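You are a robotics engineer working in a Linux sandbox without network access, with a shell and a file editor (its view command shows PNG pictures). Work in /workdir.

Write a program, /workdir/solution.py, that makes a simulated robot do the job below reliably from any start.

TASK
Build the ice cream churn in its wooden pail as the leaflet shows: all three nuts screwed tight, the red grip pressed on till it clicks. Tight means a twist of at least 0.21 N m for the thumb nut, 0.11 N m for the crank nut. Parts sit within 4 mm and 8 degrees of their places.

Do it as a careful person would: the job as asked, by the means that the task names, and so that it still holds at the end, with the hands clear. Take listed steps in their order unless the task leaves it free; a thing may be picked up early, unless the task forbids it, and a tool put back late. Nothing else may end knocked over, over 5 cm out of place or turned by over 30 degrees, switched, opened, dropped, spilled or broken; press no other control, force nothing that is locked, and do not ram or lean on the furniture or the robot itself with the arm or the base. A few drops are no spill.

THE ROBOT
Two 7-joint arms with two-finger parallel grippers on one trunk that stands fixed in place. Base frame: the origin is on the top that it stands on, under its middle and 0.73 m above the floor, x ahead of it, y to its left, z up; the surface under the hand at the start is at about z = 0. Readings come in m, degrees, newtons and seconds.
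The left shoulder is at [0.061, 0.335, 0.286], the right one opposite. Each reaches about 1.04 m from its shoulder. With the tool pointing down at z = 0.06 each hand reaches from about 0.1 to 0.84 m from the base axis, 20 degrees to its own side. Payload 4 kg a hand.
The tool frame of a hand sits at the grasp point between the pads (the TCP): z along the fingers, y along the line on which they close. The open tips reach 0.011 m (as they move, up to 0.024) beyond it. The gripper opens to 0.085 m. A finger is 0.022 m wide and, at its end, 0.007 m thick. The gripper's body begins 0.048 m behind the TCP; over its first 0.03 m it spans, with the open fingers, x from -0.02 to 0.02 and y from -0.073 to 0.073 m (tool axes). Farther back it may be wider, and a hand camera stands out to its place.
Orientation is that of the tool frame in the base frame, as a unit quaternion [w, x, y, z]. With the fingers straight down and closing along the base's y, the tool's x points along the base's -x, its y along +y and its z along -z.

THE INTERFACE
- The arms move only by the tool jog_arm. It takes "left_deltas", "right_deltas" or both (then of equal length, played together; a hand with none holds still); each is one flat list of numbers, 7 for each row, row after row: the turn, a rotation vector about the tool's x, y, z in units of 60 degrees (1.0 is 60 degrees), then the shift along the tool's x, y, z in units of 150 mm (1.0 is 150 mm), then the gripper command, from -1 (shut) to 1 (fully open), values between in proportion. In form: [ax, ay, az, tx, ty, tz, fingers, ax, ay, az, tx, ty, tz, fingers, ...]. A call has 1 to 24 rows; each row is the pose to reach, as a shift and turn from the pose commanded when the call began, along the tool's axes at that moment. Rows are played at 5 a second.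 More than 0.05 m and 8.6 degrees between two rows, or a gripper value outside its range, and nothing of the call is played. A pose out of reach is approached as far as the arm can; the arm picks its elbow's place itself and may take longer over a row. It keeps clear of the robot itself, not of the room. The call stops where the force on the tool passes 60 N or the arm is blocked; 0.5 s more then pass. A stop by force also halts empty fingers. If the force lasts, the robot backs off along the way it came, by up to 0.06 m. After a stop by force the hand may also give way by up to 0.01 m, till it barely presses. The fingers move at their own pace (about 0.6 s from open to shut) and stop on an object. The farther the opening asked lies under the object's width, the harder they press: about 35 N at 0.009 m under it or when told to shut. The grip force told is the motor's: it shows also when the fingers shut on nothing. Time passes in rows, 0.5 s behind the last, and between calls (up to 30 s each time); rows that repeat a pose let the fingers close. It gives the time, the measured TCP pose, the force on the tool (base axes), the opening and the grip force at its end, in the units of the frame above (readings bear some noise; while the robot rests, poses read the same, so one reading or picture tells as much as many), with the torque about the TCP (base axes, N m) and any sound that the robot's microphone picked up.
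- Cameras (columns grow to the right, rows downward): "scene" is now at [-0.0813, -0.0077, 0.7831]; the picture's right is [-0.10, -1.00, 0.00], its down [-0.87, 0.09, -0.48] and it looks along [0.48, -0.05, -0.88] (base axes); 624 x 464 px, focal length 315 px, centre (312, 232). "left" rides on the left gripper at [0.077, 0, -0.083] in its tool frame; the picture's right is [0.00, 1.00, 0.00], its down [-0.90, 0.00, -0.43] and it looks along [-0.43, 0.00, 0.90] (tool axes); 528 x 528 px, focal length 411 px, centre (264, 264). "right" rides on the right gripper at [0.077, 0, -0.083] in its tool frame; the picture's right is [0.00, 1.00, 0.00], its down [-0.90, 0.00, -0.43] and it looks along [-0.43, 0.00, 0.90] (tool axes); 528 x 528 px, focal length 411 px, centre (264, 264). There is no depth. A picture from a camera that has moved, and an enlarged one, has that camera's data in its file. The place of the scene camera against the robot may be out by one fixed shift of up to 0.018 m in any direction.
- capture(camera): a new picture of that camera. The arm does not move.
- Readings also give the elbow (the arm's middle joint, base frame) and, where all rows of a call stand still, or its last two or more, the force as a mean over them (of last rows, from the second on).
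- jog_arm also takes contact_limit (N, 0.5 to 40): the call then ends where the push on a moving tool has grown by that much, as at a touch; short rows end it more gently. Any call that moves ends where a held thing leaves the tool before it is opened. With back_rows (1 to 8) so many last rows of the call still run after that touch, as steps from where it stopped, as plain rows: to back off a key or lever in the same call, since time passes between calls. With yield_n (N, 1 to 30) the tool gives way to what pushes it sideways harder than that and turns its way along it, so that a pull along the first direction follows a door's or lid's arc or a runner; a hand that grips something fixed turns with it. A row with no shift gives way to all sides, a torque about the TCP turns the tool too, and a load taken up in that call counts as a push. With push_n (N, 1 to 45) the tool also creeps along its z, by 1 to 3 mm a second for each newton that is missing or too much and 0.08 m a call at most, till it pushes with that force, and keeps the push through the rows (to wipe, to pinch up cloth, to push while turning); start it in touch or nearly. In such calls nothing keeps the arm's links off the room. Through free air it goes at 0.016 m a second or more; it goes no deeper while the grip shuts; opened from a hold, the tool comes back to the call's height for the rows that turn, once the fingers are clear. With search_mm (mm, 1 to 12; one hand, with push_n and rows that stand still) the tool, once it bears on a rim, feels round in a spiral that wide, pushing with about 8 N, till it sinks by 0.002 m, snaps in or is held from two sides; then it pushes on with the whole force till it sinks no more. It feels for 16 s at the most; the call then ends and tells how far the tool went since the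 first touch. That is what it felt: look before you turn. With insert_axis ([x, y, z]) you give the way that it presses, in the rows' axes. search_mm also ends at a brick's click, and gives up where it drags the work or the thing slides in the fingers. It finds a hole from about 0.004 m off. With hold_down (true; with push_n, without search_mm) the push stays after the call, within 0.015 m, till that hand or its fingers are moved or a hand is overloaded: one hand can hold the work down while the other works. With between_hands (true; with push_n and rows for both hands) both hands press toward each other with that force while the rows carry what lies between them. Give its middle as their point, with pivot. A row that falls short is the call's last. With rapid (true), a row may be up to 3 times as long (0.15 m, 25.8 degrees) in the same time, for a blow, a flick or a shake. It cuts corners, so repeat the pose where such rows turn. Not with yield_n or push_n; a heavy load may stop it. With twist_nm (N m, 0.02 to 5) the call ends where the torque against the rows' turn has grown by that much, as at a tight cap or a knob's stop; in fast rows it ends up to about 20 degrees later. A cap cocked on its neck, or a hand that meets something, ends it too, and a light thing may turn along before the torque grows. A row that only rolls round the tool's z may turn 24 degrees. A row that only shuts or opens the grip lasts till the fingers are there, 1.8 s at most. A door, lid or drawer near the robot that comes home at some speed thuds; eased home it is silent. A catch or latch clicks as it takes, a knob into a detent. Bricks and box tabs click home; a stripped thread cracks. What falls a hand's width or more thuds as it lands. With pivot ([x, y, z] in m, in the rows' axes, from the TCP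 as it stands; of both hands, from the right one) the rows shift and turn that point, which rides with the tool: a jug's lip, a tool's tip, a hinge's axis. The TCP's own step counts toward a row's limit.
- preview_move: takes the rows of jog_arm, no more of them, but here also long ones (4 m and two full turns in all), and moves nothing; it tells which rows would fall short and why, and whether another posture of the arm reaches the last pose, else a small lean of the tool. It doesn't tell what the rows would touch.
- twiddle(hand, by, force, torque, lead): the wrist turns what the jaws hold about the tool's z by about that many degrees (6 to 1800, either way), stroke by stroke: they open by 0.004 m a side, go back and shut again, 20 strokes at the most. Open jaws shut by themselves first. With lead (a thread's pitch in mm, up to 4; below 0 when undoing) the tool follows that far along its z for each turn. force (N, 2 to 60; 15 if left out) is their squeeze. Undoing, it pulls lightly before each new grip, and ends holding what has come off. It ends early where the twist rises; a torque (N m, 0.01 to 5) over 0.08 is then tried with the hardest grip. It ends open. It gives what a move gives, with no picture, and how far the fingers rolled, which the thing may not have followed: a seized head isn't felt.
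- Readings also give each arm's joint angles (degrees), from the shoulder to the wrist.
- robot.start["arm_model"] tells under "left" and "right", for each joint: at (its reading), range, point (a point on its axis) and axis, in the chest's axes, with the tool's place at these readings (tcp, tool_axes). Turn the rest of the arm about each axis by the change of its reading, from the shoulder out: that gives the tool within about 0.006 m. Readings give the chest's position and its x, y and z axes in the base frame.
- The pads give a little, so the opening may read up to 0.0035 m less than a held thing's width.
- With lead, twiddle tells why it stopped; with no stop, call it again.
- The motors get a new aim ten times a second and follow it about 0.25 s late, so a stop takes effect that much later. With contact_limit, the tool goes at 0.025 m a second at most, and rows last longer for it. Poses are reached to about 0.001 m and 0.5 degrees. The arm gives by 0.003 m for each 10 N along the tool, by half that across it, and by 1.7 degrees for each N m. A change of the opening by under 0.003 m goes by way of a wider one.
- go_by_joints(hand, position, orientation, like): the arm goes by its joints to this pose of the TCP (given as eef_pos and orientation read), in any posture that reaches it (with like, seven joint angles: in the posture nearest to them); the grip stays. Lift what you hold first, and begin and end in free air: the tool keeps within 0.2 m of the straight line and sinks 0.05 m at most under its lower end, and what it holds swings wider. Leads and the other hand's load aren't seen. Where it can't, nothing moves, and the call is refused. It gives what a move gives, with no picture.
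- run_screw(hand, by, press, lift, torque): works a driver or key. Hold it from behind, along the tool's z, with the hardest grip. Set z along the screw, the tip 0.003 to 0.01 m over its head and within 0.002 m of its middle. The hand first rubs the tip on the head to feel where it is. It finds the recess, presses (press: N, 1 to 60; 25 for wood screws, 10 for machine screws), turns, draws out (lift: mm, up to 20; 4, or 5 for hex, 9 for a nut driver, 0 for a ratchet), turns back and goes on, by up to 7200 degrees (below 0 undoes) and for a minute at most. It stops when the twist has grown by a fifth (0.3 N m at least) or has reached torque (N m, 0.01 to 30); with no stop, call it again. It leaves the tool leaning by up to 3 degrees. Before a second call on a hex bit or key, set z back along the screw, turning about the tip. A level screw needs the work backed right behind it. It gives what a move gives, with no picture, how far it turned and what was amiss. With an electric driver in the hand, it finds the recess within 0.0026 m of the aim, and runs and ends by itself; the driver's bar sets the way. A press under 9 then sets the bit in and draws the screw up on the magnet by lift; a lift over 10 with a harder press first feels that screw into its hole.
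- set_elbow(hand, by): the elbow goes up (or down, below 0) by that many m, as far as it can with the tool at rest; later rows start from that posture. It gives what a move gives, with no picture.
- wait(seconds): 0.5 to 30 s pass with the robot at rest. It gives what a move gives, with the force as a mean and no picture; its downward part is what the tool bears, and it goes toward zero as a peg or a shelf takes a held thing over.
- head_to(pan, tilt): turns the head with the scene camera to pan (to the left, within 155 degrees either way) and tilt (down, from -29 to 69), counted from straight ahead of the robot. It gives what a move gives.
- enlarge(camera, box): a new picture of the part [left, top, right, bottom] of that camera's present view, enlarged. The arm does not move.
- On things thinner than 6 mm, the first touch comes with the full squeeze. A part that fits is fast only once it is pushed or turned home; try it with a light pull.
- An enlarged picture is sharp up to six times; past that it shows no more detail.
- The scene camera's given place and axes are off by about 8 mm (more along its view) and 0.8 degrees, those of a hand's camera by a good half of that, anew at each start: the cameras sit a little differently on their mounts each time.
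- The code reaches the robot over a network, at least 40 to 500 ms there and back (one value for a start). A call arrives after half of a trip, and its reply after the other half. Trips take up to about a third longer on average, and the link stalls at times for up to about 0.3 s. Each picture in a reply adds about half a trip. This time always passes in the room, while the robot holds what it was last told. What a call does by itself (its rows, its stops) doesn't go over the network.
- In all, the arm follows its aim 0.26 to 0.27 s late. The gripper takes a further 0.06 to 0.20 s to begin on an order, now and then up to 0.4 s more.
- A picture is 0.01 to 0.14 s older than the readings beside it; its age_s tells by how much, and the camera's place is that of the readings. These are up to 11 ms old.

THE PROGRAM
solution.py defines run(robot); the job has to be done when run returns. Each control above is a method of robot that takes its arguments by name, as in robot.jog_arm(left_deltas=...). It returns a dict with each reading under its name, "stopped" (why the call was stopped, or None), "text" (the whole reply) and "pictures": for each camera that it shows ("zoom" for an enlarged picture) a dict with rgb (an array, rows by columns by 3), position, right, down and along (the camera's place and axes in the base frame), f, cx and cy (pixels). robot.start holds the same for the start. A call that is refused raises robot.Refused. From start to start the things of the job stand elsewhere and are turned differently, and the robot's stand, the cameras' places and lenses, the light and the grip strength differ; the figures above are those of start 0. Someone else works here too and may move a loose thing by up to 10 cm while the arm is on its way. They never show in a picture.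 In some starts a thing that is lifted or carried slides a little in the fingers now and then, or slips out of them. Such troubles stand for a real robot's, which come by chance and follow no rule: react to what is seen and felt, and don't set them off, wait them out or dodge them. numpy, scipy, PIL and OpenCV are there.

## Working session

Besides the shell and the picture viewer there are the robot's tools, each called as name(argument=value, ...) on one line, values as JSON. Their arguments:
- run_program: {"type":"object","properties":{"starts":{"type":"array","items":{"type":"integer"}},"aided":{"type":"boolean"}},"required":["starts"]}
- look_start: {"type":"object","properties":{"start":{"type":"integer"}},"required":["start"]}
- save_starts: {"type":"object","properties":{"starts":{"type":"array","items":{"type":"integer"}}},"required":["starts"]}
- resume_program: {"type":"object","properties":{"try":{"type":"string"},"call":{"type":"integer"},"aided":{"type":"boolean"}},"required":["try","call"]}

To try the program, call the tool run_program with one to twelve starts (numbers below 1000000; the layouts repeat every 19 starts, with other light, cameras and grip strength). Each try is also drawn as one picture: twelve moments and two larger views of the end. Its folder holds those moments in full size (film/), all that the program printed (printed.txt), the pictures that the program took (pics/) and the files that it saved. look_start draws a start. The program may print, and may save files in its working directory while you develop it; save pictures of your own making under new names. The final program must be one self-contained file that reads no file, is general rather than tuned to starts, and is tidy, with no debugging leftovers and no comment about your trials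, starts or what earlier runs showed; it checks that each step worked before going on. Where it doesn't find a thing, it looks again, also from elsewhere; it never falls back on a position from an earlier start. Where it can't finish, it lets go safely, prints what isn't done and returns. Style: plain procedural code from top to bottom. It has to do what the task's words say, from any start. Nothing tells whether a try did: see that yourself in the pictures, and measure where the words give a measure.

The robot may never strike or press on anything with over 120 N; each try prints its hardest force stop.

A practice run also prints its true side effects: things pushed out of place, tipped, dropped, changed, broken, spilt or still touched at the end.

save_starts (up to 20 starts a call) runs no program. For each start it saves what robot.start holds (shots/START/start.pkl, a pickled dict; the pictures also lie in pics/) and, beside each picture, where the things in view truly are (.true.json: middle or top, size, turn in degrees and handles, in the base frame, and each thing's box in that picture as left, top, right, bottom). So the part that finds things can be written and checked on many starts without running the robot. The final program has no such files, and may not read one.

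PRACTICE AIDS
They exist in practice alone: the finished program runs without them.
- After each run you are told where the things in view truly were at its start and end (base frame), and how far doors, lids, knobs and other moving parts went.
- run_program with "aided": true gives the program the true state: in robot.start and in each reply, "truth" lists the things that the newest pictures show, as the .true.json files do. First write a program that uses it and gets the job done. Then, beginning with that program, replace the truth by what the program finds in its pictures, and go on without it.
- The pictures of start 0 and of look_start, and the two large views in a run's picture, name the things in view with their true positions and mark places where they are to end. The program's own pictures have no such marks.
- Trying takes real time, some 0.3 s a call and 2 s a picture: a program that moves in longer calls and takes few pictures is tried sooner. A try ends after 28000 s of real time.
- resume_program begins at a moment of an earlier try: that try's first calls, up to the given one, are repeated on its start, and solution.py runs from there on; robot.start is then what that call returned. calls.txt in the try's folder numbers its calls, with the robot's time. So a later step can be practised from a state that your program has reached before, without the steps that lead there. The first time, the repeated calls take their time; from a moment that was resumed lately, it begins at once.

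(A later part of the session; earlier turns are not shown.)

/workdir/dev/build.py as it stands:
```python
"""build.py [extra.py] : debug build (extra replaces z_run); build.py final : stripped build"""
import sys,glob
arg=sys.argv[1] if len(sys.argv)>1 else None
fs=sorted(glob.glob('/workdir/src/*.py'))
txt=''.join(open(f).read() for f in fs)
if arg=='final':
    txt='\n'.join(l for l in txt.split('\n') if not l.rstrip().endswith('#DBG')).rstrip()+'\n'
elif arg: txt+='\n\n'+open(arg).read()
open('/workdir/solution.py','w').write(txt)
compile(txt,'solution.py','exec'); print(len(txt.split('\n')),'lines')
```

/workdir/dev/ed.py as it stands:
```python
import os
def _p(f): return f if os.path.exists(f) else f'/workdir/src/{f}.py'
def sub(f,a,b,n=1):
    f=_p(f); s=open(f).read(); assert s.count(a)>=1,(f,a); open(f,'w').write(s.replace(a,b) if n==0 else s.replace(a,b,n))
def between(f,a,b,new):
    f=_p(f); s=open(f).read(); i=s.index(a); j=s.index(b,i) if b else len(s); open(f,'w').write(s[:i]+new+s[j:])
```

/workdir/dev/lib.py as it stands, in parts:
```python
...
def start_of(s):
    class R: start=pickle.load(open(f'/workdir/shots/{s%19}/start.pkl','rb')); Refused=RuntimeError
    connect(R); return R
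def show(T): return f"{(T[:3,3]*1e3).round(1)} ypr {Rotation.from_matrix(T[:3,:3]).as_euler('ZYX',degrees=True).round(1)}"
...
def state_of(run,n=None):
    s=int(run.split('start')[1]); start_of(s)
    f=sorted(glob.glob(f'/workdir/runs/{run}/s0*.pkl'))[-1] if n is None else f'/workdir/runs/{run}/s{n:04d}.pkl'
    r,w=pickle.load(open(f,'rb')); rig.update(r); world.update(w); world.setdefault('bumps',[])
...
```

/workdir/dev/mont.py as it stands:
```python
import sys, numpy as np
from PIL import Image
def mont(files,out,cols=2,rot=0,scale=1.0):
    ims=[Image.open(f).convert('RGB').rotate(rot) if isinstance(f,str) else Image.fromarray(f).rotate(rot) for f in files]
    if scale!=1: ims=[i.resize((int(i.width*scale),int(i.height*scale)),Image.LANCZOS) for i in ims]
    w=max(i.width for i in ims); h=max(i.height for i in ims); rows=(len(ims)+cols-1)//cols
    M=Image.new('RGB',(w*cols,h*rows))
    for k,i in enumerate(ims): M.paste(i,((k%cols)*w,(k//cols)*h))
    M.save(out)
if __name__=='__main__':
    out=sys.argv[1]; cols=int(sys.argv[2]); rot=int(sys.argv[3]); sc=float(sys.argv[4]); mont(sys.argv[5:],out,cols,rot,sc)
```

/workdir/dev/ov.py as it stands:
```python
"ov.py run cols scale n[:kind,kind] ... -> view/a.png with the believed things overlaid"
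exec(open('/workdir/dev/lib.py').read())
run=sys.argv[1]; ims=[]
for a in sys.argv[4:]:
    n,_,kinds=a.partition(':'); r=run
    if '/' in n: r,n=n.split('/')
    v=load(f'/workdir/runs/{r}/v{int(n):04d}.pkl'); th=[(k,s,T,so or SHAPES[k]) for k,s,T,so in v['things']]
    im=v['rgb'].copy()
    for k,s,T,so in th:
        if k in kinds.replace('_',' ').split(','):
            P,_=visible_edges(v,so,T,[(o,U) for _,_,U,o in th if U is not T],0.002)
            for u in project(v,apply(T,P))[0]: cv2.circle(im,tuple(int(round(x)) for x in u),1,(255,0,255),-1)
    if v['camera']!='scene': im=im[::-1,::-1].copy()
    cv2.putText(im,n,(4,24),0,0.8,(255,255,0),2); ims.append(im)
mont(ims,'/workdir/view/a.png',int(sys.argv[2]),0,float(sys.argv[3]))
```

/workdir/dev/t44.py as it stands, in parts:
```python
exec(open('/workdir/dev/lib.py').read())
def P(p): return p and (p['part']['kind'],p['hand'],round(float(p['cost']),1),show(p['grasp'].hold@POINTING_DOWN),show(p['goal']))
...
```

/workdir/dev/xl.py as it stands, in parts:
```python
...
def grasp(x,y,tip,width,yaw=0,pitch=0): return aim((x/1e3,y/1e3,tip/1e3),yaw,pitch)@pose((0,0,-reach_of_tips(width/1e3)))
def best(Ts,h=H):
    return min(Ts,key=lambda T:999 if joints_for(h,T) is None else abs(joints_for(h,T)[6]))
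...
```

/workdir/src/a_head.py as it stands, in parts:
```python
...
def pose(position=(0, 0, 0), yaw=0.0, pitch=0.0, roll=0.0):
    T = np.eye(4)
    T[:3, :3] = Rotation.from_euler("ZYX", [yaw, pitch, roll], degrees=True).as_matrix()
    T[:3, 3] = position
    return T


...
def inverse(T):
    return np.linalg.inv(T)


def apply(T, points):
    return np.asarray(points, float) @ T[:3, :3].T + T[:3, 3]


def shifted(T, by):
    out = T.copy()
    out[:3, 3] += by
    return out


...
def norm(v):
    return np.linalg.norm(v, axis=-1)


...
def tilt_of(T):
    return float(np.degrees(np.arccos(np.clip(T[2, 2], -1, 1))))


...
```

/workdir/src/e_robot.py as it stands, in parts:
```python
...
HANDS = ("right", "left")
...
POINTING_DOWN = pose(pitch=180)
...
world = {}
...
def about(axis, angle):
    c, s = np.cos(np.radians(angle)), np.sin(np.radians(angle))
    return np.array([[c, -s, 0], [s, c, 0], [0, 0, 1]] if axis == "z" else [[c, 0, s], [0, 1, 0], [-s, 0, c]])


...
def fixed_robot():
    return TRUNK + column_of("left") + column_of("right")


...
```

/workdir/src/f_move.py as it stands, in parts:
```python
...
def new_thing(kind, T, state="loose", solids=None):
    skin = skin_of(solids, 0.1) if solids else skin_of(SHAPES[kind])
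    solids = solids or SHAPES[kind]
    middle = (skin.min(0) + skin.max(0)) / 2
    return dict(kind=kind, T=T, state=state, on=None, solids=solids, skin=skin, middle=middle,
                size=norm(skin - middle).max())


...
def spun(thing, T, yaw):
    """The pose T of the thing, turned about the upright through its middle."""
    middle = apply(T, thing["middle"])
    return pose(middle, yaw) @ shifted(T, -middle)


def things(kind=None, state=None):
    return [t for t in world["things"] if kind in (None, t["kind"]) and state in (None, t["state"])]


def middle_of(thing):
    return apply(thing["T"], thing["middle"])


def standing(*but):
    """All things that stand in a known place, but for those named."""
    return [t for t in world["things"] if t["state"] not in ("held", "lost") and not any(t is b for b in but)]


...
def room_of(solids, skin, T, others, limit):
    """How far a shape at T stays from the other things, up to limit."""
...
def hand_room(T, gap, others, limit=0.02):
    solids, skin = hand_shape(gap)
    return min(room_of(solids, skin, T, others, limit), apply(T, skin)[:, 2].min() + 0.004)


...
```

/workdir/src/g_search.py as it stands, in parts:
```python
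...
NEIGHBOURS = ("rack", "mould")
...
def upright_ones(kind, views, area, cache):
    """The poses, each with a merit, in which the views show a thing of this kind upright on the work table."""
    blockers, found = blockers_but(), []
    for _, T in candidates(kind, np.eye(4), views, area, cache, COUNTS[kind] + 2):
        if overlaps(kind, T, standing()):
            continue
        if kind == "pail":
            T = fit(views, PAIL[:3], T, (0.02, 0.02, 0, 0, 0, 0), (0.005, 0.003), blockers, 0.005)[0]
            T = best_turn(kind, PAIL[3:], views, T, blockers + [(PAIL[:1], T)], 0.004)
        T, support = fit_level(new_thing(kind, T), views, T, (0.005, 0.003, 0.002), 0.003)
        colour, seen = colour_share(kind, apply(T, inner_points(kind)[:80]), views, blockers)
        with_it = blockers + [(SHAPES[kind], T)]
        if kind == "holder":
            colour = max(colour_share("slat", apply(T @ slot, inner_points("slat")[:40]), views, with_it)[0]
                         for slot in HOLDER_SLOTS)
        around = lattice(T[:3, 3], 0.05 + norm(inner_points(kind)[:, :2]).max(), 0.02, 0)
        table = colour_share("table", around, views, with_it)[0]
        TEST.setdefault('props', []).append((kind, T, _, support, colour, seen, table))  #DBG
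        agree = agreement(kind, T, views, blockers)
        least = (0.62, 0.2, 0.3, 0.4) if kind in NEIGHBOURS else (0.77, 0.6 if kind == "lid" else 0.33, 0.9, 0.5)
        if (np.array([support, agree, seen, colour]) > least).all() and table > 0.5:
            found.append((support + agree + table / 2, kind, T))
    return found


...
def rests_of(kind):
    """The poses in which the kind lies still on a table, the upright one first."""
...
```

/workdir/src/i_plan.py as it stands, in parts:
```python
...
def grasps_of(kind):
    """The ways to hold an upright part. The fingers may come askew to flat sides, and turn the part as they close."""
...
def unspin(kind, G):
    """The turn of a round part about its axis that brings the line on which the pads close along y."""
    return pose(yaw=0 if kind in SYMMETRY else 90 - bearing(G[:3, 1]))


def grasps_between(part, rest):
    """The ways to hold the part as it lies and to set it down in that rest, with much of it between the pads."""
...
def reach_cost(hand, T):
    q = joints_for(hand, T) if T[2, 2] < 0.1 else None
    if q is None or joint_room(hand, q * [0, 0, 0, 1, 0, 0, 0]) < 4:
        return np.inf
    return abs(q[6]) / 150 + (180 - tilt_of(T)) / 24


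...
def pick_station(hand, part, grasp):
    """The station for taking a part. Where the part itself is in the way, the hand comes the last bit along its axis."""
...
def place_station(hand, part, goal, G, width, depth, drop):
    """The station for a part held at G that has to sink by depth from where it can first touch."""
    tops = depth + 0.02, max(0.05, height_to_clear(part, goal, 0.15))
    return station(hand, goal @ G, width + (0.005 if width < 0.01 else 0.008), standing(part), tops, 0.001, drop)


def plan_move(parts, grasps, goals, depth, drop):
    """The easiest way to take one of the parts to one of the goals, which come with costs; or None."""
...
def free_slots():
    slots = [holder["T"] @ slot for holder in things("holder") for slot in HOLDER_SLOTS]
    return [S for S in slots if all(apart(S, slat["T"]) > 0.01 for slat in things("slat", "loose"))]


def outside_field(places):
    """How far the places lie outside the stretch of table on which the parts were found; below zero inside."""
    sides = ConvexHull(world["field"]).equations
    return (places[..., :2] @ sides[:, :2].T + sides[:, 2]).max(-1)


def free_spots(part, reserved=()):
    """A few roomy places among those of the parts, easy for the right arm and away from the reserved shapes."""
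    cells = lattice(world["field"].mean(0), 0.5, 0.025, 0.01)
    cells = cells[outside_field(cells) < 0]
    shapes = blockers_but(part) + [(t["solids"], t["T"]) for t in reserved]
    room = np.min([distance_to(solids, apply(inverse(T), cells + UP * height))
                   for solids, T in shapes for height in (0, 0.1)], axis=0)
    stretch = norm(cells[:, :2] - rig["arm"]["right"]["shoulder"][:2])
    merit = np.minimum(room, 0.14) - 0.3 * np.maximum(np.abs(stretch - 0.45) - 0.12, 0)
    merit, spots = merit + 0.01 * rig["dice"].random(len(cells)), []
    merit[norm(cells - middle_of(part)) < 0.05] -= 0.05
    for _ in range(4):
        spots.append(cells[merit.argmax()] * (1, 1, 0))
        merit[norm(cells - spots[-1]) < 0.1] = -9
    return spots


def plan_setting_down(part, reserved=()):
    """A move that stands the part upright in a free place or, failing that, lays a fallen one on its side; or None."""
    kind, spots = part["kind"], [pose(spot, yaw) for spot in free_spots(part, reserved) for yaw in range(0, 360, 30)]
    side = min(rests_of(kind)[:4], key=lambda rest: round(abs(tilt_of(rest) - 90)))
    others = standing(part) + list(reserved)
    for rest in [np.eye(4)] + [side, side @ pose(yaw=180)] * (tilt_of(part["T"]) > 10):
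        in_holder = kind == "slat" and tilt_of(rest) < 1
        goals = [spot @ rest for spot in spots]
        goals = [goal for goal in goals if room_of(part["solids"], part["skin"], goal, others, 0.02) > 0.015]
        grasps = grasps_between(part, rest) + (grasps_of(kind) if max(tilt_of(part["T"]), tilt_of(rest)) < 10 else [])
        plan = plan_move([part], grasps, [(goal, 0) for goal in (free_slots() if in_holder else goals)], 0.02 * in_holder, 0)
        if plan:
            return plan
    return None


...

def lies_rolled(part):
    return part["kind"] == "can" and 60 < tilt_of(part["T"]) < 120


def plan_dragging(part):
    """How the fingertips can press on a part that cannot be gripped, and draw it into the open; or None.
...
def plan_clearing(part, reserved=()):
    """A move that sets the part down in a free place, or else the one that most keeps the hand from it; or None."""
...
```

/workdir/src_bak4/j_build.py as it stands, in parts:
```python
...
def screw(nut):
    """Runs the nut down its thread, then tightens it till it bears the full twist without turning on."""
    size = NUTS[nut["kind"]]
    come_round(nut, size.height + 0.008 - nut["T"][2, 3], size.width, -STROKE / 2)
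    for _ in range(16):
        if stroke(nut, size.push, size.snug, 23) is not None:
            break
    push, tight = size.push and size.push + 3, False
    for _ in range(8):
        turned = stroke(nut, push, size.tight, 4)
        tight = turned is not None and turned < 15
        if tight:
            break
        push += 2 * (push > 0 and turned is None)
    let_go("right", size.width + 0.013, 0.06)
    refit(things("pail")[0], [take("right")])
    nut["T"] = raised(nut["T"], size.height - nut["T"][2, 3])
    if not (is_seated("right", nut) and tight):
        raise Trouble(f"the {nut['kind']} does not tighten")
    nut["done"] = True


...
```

```bash
cd /workdir; cat > dev/t45.py <<'E'
exec(open('/workdir/dev/lib.py').read())
start_of(0)
for kind in sys.argv[1:]:
  kind=kind.replace('_',' ')
  for lie in rests_of(kind)[1:]:
    part=new_thing(kind,pose((0.4,-0.3,0))@lie); world['things']=[part]
    side=min(rests_of(kind)[:4], key=lambda rest: round(abs(tilt_of(rest) - 90)))
    for r in (np.eye(4),side,side@pose(yaw=180)):
        g=grasps_between(part,r); best={}
        for x in g:
            a,b=part['T']@x.hold, r@unspin(kind,x.hold)@x.hold
            k=(180-round(tilt_of(a)),180-round(tilt_of(b)),round(x.width*1e3))
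            if best.get(k,99)>x.cost and max(k[:2])<80 and hand_room(a,x.gaps[1],[])>0.002 and hand_room(b,x.width+0.008,[])>0.001: best[k]=round(float(x.cost),1)
        if best: print(kind,round(tilt_of(lie)),'->',round(tilt_of(r)),sorted(best.items(),key=lambda e:e[1]+(e[0][0]+e[0][1])/24)[:4]); break
    else: print(kind,round(tilt_of(lie)),'NONE')
E
python3 dev/t45.py crank_nut thumb_nut bush grip crank slat pack dasher can lid bridge
```

```text
crank nut 180 -> 90 [((45, 45, 28), 3.1), ((60, 30, 28), 3.1)]
crank nut 90 -> 0 [((45, 45, 28), 3.1), ((30, 60, 28), 3.1), ((60, 30, 28), 3.1)]
crank nut 46 -> 0 [((46, 0, 28), 3.1), ((31, 15, 28), 3.1), ((16, 30, 28), 3.1), ((1, 45, 28), 3.1)]
thumb nut 180 -> 90 [((60, 30, 30), 3.5), ((45, 45, 30), 3.7)]
thumb nut 42 -> 0 [((27, 15, 30), 3.1), ((12, 30, 30), 3.1), ((42, 0, 30), 3.2), ((3, 45, 30), 3.1)]
thumb nut 90 -> 0 [((45, 45, 30), 3.1), ((60, 30, 30), 3.1), ((30, 60, 30), 3.2)]
bush 180 -> 90 [((60, 30, 18), 4.2), ((45, 45, 18), 4.3), ((60, 30, 30), 5.1), ((45, 45, 30), 5.5)]
bush 65 -> 0 [((50, 15, 30), 4.1), ((5, 60, 30), 4.1), ((35, 30, 30), 4.2), ((20, 45, 30), 4.2)]
bush 90 -> 0 [((30, 60, 30), 4.1), ((45, 45, 30), 4.2), ((60, 30, 30), 4.2)]
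grip 82 -> 0 [((52, 30, 24), 2.5), ((22, 60, 24), 2.5), ((67, 15, 24), 2.5), ((37, 45, 24), 2.6)]
grip 180 -> 82 [((60, 38, 24), 2.5), ((75, 23, 24), 2.6)]
crank 90 -> 0 [((15, 75, 8), 5.3), ((30, 60, 8), 5.5), ((60, 30, 8), 5.5), ((45, 45, 8), 6.0)]
crank 90 -> 0 [((15, 75, 8), 5.3), ((30, 60, 8), 5.5), ((60, 30, 8), 5.5), ((45, 45, 8), 6.0)]
crank 157 NONE
crank 90 -> 0 [((60, 30, 26), 1.8), ((75, 15, 18), 2.4), ((30, 60, 26), 2.5), ((45, 45, 26), 2.6)]
crank 102 -> 0 [((72, 30, 26), 1.8), ((42, 60, 26), 1.8), ((57, 45, 26), 1.9), ((72, 30, 18), 2.7)]
crank 90 -> 0 [((75, 15, 26), 1.7), ((60, 30, 26), 1.8), ((30, 60, 26), 1.8), ((45, 45, 26), 1.9)]
slat 90 -> 0 [((15, 75, 20), 4.2), ((30, 60, 20), 5.5), ((60, 30, 20), 5.6), ((45, 45, 20), 6.1)]
slat 90 -> 0 [((60, 30, 5), 1.4), ((45, 45, 5), 1.5), ((30, 60, 5), 1.5), ((15, 75, 5), 1.5)]
slat 180 -> 90 [((75, 15, 20), 4.2), ((60, 30, 20), 5.5), ((30, 60, 20), 5.6), ((45, 45, 20), 6.1)]
pack 90 -> 0 [((60, 30, 46), 1.5), ((45, 45, 46), 1.6), ((30, 60, 46), 1.6), ((15, 75, 46), 1.6)]
pack 90 -> 0 [((45, 45, 22), 1.3), ((30, 60, 22), 1.3), ((15, 75, 22), 1.3), ((60, 30, 22), 1.3)]
pack 162 -> 90 [((76, 15, 46), 1.6), ((62, 30, 46), 1.6), ((35, 60, 46), 1.5), ((48, 45, 46), 1.6)]
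dasher 103 -> 0 [((58, 45, 14), 2.4), ((43, 60, 14), 2.8), ((28, 75, 14), 2.9)]
dasher 103 -> 0 [((58, 45, 14), 2.4), ((43, 60, 14), 2.8), ((28, 75, 14), 2.9)]
dasher 103 -> 0 [((58, 45, 14), 2.4), ((43, 60, 14), 2.8), ((28, 75, 14), 2.9)]
dasher 90 -> 0 [((60, 30, 14), 2.4), ((45, 45, 14), 2.4), ((75, 15, 14), 2.5), ((30, 60, 14), 2.8)]
dasher 180 -> 103 [((60, 18, 14), 3.3), ((75, 13, 14), 2.9), ((60, 31, 14), 2.8), ((75, 3, 14), 3.4)]
can 90 -> 0 [((75, 15, 4), 2.0), ((60, 30, 4), 2.6), ((45, 45, 4), 2.6)]
can 180 NONE
lid 180 NONE
lid 90 -> 0 [((60, 30, 29), 4.1), ((75, 15, 29), 4.3)]
bridge 180 NONE
bridge 90 NONE
bridge 90 -> 0 [((75, 15, 38), 1.7), ((60, 30, 38), 1.8), ((30, 60, 38), 1.8), ((45, 45, 38), 1.9)]
```

```bash
cd /workdir; cat > /tmp/e.py <<'E'
exec(open('/workdir/dev/ed.py').read())
between('i_plan','def plan_setting_down(part, reserved=()):','def lies_rolled','''def effort_to_raise(part, lying):
    """A function that tells how hard the part is to take and stand upright if it lies like that at a given pose."""
    grasps = grasps_between(dict(part, T=lying), np.eye(4))
    grasps = sorted(grasps, key=lambda g: g.cost + (abs(tilt_of(lying @ g.hold) - tilt_of(g.hold))) / 15)[:8]

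    def effort(T):
        here, part["T"] = part["T"], T
        costs = [(reach_cost(hand, T @ grasp.hold) + 3 * (hand == "left"), hand, grasp) for hand in HANDS for grasp in grasps]
        stations = ((cost, pick_station(hand, part, grasp)) for cost, hand, grasp in costs if cost < np.inf)
        least = next((cost + at["cost"] for cost, at in stations if at), 30)
        part["T"] = here
        return least

    return effort


def plan_setting_down(part, reserved=()):
    """A move that stands the part upright in a free place or, failing that, lays a fallen one on its side; or None."""
    kind, spots = part["kind"], [pose(spot, yaw) for spot in free_spots(part, reserved) for yaw in range(0, 360, 30)]
    others, fallen = standing(part) + list(reserved), tilt_of(part["T"]) > 10
    sides = [rest @ pose(yaw=turn) for rest in rests_of(kind) for turn in ((0,) if kind == "crank" else (0, 180))
             if fallen and 50 < tilt_of(rest) < 130 and apply(rest, part["skin"])[:, 2].max() < 0.1]
    for rest in [np.eye(4)] + sides:
        upright, in_holder = tilt_of(rest) < 1, kind == "slat" and tilt_of(rest) < 1
        goals = free_slots() if in_holder else [spot @ rest for spot in spots]
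        goals = [(T, 0) for T in goals if in_holder or room_of(part["solids"], part["skin"], T, others, 0.02) > 0.015]
        grasps = grasps_between(part, rest) + (grasps_of(kind) if upright and not fallen else [])
        plan = plan_move([part], grasps, goals, 0.02 * in_holder, 0)
        if plan and not upright:
            effort = effort_to_raise(part, rest)
            plan = plan_move([part], grasps, [(T, effort(T)) for T, _ in goals], 0, 0)
        if plan:
            return plan
    return None


def ways_into_the_open(part):
    """Short slides, as lists of poses, away from what stands round the part; first those after which it can be gripped."""
    here, others, ways = part["T"], standing(part) + [new_thing("robot", np.eye(4), solids=fixed_robot())], []
    turns = range(-90, 91, 30) if lies_rolled(part) else (0,)
    for direction, length, turn in itertools.product(range(0, 360, 20), (0.035, 0.07), turns):
        shift = length * about("z", direction)[:, 0]
        way = [shifted(spun(part, here, share * turn), share * shift) for share in np.linspace(0, 1, 7)]
        rooms = [room_of(part["solids"], part["skin"], T, others, 0.08) for T in way]
        if min(rooms) > min(rooms[0], 0.003) - 0.001:
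            ways.append((rooms[-1] - 0.5 * max(outside_field(middle_of(part) + shift), 0) - abs(turn) / 9000, way))
    effort = effort_to_raise(part, here)
    return sorted([way for _, way in sorted(ways, key=lambda entry: -entry[0])[:60]], key=lambda way: effort(way[-1]))


''')
sub('g_search','''        least = (0.62, 0.2, 0.3, 0.4) if kind in NEIGHBOURS else (0.77, 0.6 if kind == "lid" else 0.33, 0.9, 0.5)
        if (np.array([support, agree, seen, colour]) > least).all() and table > 0.5:''','''        least = (0.62, 0.2, 0.3, 0.4, 0.3) if kind in NEIGHBOURS else (0.77, 0.6 if kind == "lid" else 0.33, 0.9, 0.5, 0.5)
        if (np.array([support, agree, seen, colour, table]) > least).all():''')
E
python3 /tmp/e.py; cat > dev/t44.py <<'E'
exec(open('/workdir/dev/lib.py').read())
def P(p): return p and (p['part']['kind'],p['hand'],round(float(p['cost']),1),show(p['grasp'].hold@POINTING_DOWN),show(p['goal']))
def chain(tag,part):
    for k in range(5):
        t0=time.time(); p=plan_clearing(part)
        print(tag,P(p),round(time.time()-t0),flush=True)
        if not p:
            d=plan_dragging(part); print('  drag',d and show(d['way'][-1]))
            if not d: break
            part['T']=d['way'][-1]@inverse(d['way'][0])@part['T']; continue
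        if p['part'] is part and tilt_of(p['goal'])<1: break
        p['part']['T']=p['goal']
for run,n,kind in (('040_start105',136,'crank nut'),('040_start105',424,'crank'),('039_start83',243,'can'),('039_start85',167,'can')):
    state_of(run,n); chain(run,things(kind)[0])
for kind,k in (('crank',3),('bush',1)):
    state_of('040_start106',114); world['things']=[t for t in things() if t['kind']!=kind]
    part=new_thing(kind,pose((0.353,-0.464,0),-60)@rests_of(kind)[k]); world['things'].append(part); chain(kind,part)
E
python3 dev/t44.py; rm -f view/a.png; python3 dev/ov.py 040_start105 4 0.68 420 455 477 498; grep -E "close crank v" runs/040_start105/log.txt | cut -c1-120 | tail -6
```

```text
040_start105 None 16
  drag [ 423.2 -180.7   52.4] ypr [-40.   0. 180.]
040_start105 ('crank nut', 'right', 8.6, '[20.7 -0.  12. ] ypr [180. -90.   0.]', '[ 430.6 -115.1   13.7] ypr [120. -90.   0.]') 16
040_start105 ('crank nut', 'right', 22.7, '[18.6 -0.  17. ] ypr [180. -75.   0.]', '[286.7 212.   13.7] ypr [-90. -90.   0.]') 13
040_start105 ('crank nut', 'right', 10.1, '[18.6 -0.  17. ] ypr [180. -75.   0.]', '[ 430.6 -115.1   13.7] ypr [120. -90.   0.]') 12
040_start105 ('crank nut', 'right', 8.7, '[18.6 -0.  17. ] ypr [180. -75.   0.]', '[ 480.6 -290.1   13.7] ypr [120. -90.   0.]') 13
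040_start105 ('crank', 'left', 8.9, '[-21.4   0.    3.3] ypr [ -0.  75. 180.]', '[ 436.7 -122.    73.6] ypr [ 90.   78.5 180. ]') 27
040_start105 ('crank', 'right', 6.7, '[-13.4   0.    4.4] ypr [180. -75. 180.]', '[ 459.9 -322.5   73.6] ypr [ 120.    78.5 -180. ]') 22
040_start105 ('crank', 'right', 5.6, '[-13.4   0.    4.4] ypr [180. -75. 180.]', '[ 436.7 -122.    73.6] ypr [ 90.   78.5 180. ]') 18
040_start105 ('crank', 'right', 6.0, '[-13.4   0.    4.4] ypr [180. -75. 180.]', '[ 486.7 -297.    73.6] ypr [ 90.   78.5 180. ]') 15
040_start105 ('crank', 'right', 16.1, '[-4.9  0.  26.3] ypr [  0. -15.   0.]', '[ 436.7 -125.7    0. ] ypr [-90.   0.   0.]') 7
039_start83 None 7
  drag [ 190.8 -215.6   92. ] ypr [ 75.2   0.  168. ]
039_start83 ('can', 'right', 10.2, '[  9.3 -47.4 119.6] ypr [-0. 45.  0.]', '[ 281.3 -668.5    0. ] ypr [30.  0.  0.]') 8
039_start85 None 5
  drag [ 496.  -187.5   93.2] ypr [-103.6    0.   168. ]
039_start85 ('can', 'right', 7.6, '[  9.3 -47.4 119.6] ypr [180. -45.   0.]', '[210.2 -54.4   0. ] ypr [-30.   0.   0.]') 1
crank ('crank', 'right', 8.0, '[54.8  0.  -4.2] ypr [180.  45. 180.]', '[ 405.  -235.    13.9] ypr [ 90. -90.   0.]') 9
crank ('crank', 'right', 8.2, '[35.7  0.  26.9] ypr [ 0. 30.  0.]', '[ 530. -543.    0.] ypr [-90.   0.   0.]') 4
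bush ('bush', 'right', 17.9, '[15.6 15.6 -9.2] ypr [-135.   45. -180.]', '[ 380.  -403.6    8.1] ypr [ 22.9 -39.8  56.6]') 7
bush ('bush', 'right', 8.1, '[ 9.5  9.5 29.5] ypr [-135.  -45.    0.]', '[ 405. -368.    0.] ypr [-165.    0.    0.]') 1
[409 1259s] close crank v 405 0.51 [ 190.7 -177.5   73.6] ypr [-164.1   78.5 -180. ]
[424 1313s] close crank v 420 0.66 [ 197.6 -202.9   73.6] ypr [-163.5   78.5 -180. ]
[444 1395s] close crank v 440 0.56 [ 190.7 -179.2   73.6] ypr [-166.1   78.5 -180. ]
[459 1448s] close crank v 455 0.54 [ 181.  -157.6   18.8] ypr [ -68.8  -21.7 -178.8]
[481 1525s] close crank v 477 0.53 [ 187.1 -166.8   19.7] ypr [-72.  -22.6 180. ]
[502 1599s] close crank v 498 0.53 [ 175.2 -161.8   20.3] ypr [ -52.3  -62.4 -117.3]
```

View /workdir/view/a.png

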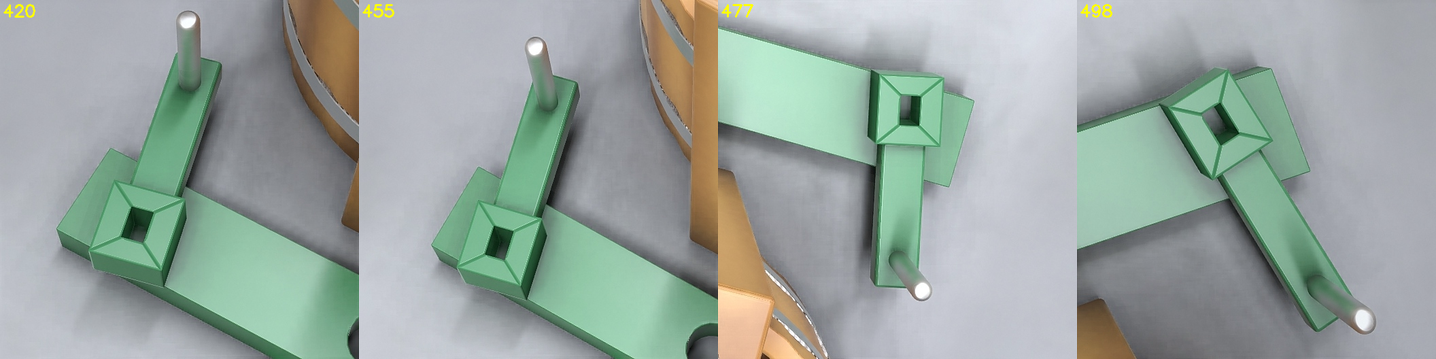

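```bash
cd /workdir; cat > /tmp/e.py <<'E'
exec(open('/workdir/dev/ed.py').read())
between('i_plan','    grasps = grasps_between(dict(part, T=lying), np.eye(4))','    def effort(T):','''    grasps = [g for g in grasps_between(dict(part, T=lying), np.eye(4)) if tilt_of(g.hold) > 115]
    grasps = sorted(grasps, key=lambda g: g.cost + abs(tilt_of(lying @ g.hold) - tilt_of(g.hold)) / 15)[:8]

''')
sub('i_plan','''        costs = [(reach_cost(hand, T @ grasp.hold) + 3 * (hand == "left"), hand, grasp) for hand in HANDS for grasp in grasps]
''','''        costs = [(reach_cost(hand, T @ g.hold) + (180 - tilt_of(g.hold)) / 12 + 3 * (hand == "left"), hand, g)
                 for hand in HANDS for g in grasps]
''')
sub('i_plan','    for rest in [np.eye(4)] + sides:','    for rest in [np.eye(4)] + sorted(sides, key=lambda side: abs(tilt_of(side) - 90) > 15):')
E
python3 /tmp/e.py; python3 dev/t44.py
```

```text
040_start105 None 14
  drag [ 423.2 -180.7   52.4] ypr [-40.   0. 180.]
040_start105 ('crank nut', 'right', 13.6, '[20.7 -0.  12. ] ypr [180. -90.   0.]', '[ 430.6 -115.1   13.7] ypr [120. -90.   0.]') 13
040_start105 ('crank nut', 'right', 26.5, '[18.6 -0.  17. ] ypr [180. -75.   0.]', '[286.7 212.   13.7] ypr [-90. -90.   0.]') 11
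040_start105 ('crank nut', 'right', 15.1, '[18.6 -0.  17. ] ypr [180. -75.   0.]', '[ 430.6 -115.1   13.7] ypr [120. -90.   0.]') 13
040_start105 ('crank nut', 'right', 13.7, '[18.6 -0.  17. ] ypr [180. -75.   0.]', '[ 480.6 -290.1   13.7] ypr [120. -90.   0.]') 13
040_start105 ('crank', 'left', 13.9, '[-21.4   0.    3.3] ypr [ -0.  75. 180.]', '[ 436.7 -122.    73.6] ypr [ 90.   78.5 180. ]') 27
040_start105 ('crank', 'right', 11.7, '[-13.4   0.    4.4] ypr [180. -75. 180.]', '[ 459.9 -322.5   73.6] ypr [ 120.    78.5 -180. ]') 21
040_start105 ('crank', 'right', 10.6, '[-13.4   0.    4.4] ypr [180. -75. 180.]', '[ 436.7 -122.    73.6] ypr [ 90.   78.5 180. ]') 16
040_start105 ('crank', 'right', 9.8, '[-13.4   0.    4.4] ypr [180. -75. 180.]', '[ 486.7 -297.    73.6] ypr [ 90.   78.5 180. ]') 14
040_start105 ('crank', 'right', 16.1, '[-4.9  0.  26.3] ypr [  0. -15.   0.]', '[ 436.7 -125.7    0. ] ypr [-90.   0.   0.]') 6
039_start83 None 7
  drag [ 190.8 -215.6   92. ] ypr [ 75.2   0.  168. ]
039_start83 ('can', 'right', 10.2, '[  9.3 -47.4 119.6] ypr [-0. 45.  0.]', '[ 281.3 -668.5    0. ] ypr [30.  0.  0.]') 6
039_start85 None 4
  drag [ 496.  -187.5   93.2] ypr [-103.6    0.   168. ]
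039_start85 ('can', 'right', 7.6, '[  9.3 -47.4 119.6] ypr [180. -45.   0.]', '[210.2 -54.4   0. ] ypr [-30.   0.   0.]') 1
crank ('crank', 'right', 11.7, '[54.8  0.  -4.2] ypr [180.  45. 180.]', '[ 405.  -235.    13.9] ypr [ 90. -90.   0.]') 8
crank ('crank', 'right', 8.2, '[35.7  0.  26.9] ypr [ 0. 30.  0.]', '[ 530. -543.    0.] ypr [-90.   0.   0.]') 4
bush ('bush', 'right', 16.4, '[ -6.9 -12.   -8.5] ypr [-120.  -60. -180.]', '[ 380.  -433.8   14.9] ypr [ -0.  30. -90.]') 11
bush ('bush', 'right', 9.9, '[ -6.8 -11.7  29.5] ypr [-120.   45.    0.]', '[ 405. -243.    0.] ypr [-150.    0.    0.]') 2
```

```bash
cd /workdir; cat > /tmp/t.py <<'E'
exec(open('/workdir/dev/lib.py').read())
state_of('040_start105',136); part=things('crank nut')[0]
part['T']=pose((0.4306,-0.1151,0.0137),120,-90)
spots=free_spots(part); print([(s[:2]*1e3).round().tolist() for s in spots])
for g in grasps_between(part,np.eye(4)):
    if not 115<tilt_of(g.hold)<155: continue
    pk=[h for h in HANDS if reach_cost(h,part['T']@g.hold)<np.inf and pick_station(h,part,g)]
    pl={h:sum(bool(reach_cost(h,pose(s,y)@g.hold)<np.inf and place_station(h,part,pose(s,y),g.hold,g.width,0,0)) for s in spots for y in range(0,360,30)) for h in pk}
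    print(round(tilt_of(part['T']@g.hold)),round(tilt_of(g.hold)),round(g.cost,1),pl)
E
python3 /tmp/t.py | awk 'NR==1 || !/\{\}/'
```

```text
[[137.0, 24.0], [362.0, 49.0], [287.0, 224.0], [387.0, -151.0]]
150 120 3.1 {'right': 0}
150 120 3.5 {'right': 0}
```

```bash
cd /workdir; cat > /tmp/e.py <<'E'
exec(open('/workdir/dev/ed.py').read())
sub('i_plan','''    for _ in range(4):
        spots.append(cells[merit.argmax()] * (1, 1, 0))
        merit[norm(cells - spots[-1]) < 0.1] = -9
''','''    for _ in range(8):
        spots.append(cells[merit.argmax()] * (1, 1, 0))
        merit[norm(cells - spots[-1]) < 0.07] = -9
''')
sub('i_plan','''"""A few roomy places among those of the parts, easy for the right arm and away from the reserved shapes."""''','''"""Roomy places among those of the parts, easy for the right arm and away from the reserved shapes; best first."""''')
sub('i_plan','''    kind, spots = part["kind"], [pose(spot, yaw) for spot in free_spots(part, reserved) for yaw in range(0, 360, 30)]
    others, fallen = standing(part) + list(reserved), tilt_of(part["T"]) > 10
''','''    kind, others, fallen = part["kind"], standing(part) + list(reserved), tilt_of(part["T"]) > 10
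    spots = [(pose(spot, yaw), k / 2) for k, spot in enumerate(free_spots(part, reserved)) for yaw in range(0, 360, 30)]
''')
sub('i_plan','''        goals = free_slots() if in_holder else [spot @ rest for spot in spots]
        goals = [(T, 0) for T in goals if in_holder or room_of(part["solids"], part["skin"], T, others, 0.02) > 0.015]
''','''        goals = [(S @ rest, cost) for S, cost in spots if room_of(part["solids"], part["skin"], S @ rest, others, 0.02) > 0.015]
        goals = [(slot, 0) for slot in free_slots()] if in_holder else goals
''')
sub('i_plan','[(T, effort(T)) for T, _ in goals]','[(T, cost + effort(T)) for T, cost in goals]')
E
python3 /tmp/e.py; python3 dev/t44.py
```

```text
040_start105 None 22
  drag [ 423.2 -180.7   52.4] ypr [-40.   0. 180.]
040_start105 ('crank nut', 'right', 14.1, '[20.7 -0.  12. ] ypr [180. -90.   0.]', '[ 430.6 -115.1   13.7] ypr [120. -90.   0.]') 20
040_start105 ('crank nut', 'right', 16.2, '[18.6 -0.  17. ] ypr [180. -75.   0.]', '[ 480.6 -290.1   13.7] ypr [120. -90.   0.]') 18
040_start105 ('crank nut', 'right', 16.7, '[14.9 -0.  21.7] ypr [-0. 60.  0.]', '[ 461.7 -350.7    0. ] ypr [-120.    0.    0.]') 3
040_start105 ('crank', 'left', 14.4, '[-21.4   0.    3.3] ypr [ -0.  75. 180.]', '[ 436.7 -122.    73.6] ypr [ 90.   78.5 180. ]') 36
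040_start105 ('crank', 'right', 13.1, '[-13.4   0.    4.4] ypr [180. -75. 180.]', '[461.7 -72.   73.6] ypr [ 90.   78.5 180. ]') 37
040_start105 ('crank', 'right', 10.7, '[-13.4   0.    4.4] ypr [180. -75. 180.]', '[ 436.7 -122.    73.6] ypr [ 90.   78.5 180. ]') 22
040_start105 ('crank', 'right', 11.3, '[-13.4   0.    4.4] ypr [180. -75. 180.]', '[ 486.7 -297.    73.6] ypr [ 90.   78.5 180. ]') 21
040_start105 ('crank', 'right', 12.2, '[-8.8  0.  25.2] ypr [  0. -45.   0.]', '[ 461.7 -350.7    0. ] ypr [60.  0.  0.]') 9
039_start83 None 10
  drag [ 190.8 -215.6   92. ] ypr [ 75.2   0.  168. ]
039_start83 ('can', 'right', 10.2, '[  9.3 -47.4 119.6] ypr [-0. 45.  0.]', '[ 381.3 -668.5    0. ] ypr [90.  0.  0.]') 5
039_start85 None 6
  drag [ 496.  -187.5   93.2] ypr [-103.6    0.   168. ]
039_start85 ('can', 'right', 7.6, '[  9.3 -47.4 119.6] ypr [180. -45.   0.]', '[210.2 -54.4   0. ] ypr [-30.   0.   0.]') 1
crank ('crank', 'right', 11.7, '[54.8  0.  -4.2] ypr [180.  45. 180.]', '[ 405.  -235.    13.9] ypr [ 90. -90.   0.]') 14
crank ('crank', 'right', 8.5, '[35.7  0.  26.9] ypr [ 0. 30.  0.]', '[ 380. -218.    0.] ypr [90.  0.  0.]') 5
bush ('bush', 'right', 16.5, '[ -6.9 -12.   -8.5] ypr [-120.  -60. -180.]', '[ 405.  -227.1   14.9] ypr [180.  30. -90.]') 15
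bush ('bush', 'right', 10.4, '[ -6.8 -11.7  29.5] ypr [-120.   45.    0.]', '[ 355. -218.    0.] ypr [-120.    0.    0.]') 2
```

```bash
cd /workdir; python3 dev/build.py; python3 -m pyflakes solution.py 2>&1 | head; python3 -c "import ast;ast.parse(open('solution.py').read())"; cat src/y_debug.py; df -h . | tail -1; du -sh runs
```

```text
2625 lines
python3.13: No module named pyflakes
import pickle, time, warnings; warnings.simplefilter("ignore")  #DBG
TEST = {}  #DBG
np.set_printoptions(precision=4, suppress=True, linewidth=200)  #DBG
def say(*a):  #DBG
    with open('log.txt', 'a') as f: print(f"[{rig.get('n', 0)} {rig['now']['time']:.0f}s]", *a, file=f)  #DBG
def show(T): return f"{(T[:3,3]*1e3).round(1)} ypr {Rotation.from_matrix(T[:3,:3]).as_euler('ZYX',degrees=True).round(1)}"  #DBG
def trace(name, arguments, reply):  #DBG
    rig['n'] = rig.get('n', 0) + 1  #DBG
    extra = [l for l in reply['text'].split('\n') if not l.startswith(('left_', 'right_', 'chest', 'head pan', 'time:', 'taken', 'left joints', 'right joints', 'stops so far', 'truth')) and 'cx and cy' not in l]  #DBG
    if extra or reply['stopped']: say('   <', name, {k: v for k, v in arguments.items() if 'deltas' not in k and k not in ('like', 'orientation', 'position')}, ' | '.join(extra)[:400])  #DBG
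    if 'truth' in reply: TEST['truth'] = reply['truth']  #DBG
def keep_view(view):  #DBG
    view['n'] = rig['n']  #DBG
    with open(f"v{rig['n']:04d}.pkl", 'wb') as f: pickle.dump(dict(view, cache={}, rgb=cv2.imencode('.jpg', view['rgb'], [1, 97])[1] if TEST.get('jpg', 1) else view['rgb'], now={k: v for k, v in rig['now'].items() if k != 'pictures'}, truth=TEST.get('truth'), things=[(t['kind'], t['state'], t['T'], t['solids'] if t['kind'] not in SHAPES else None) for t in world['things']]), f)  #DBG
def keep_state(tag=''):  #DBG
    light = lambda v: dict(v, open=None, cache={}, rgb=cv2.imencode('.jpg', v['rgb'], [1, 97])[1])  #DBG
    with open("survey.pkl" if tag == 'survey' else f"s{rig['n']:04d}.pkl", 'wb') as f: pickle.dump(({k: v for k, v in rig.items() if k not in ('robot', 'shapes', 'lens')}, dict(world, views=[light(v) for v in world['views']] if tag == 'survey' else [])), f)  #DBG
    say('STATE', tag)  #DBG
/dev/vda        252G  4.9G   77G   6% /
3.4G	runs
```

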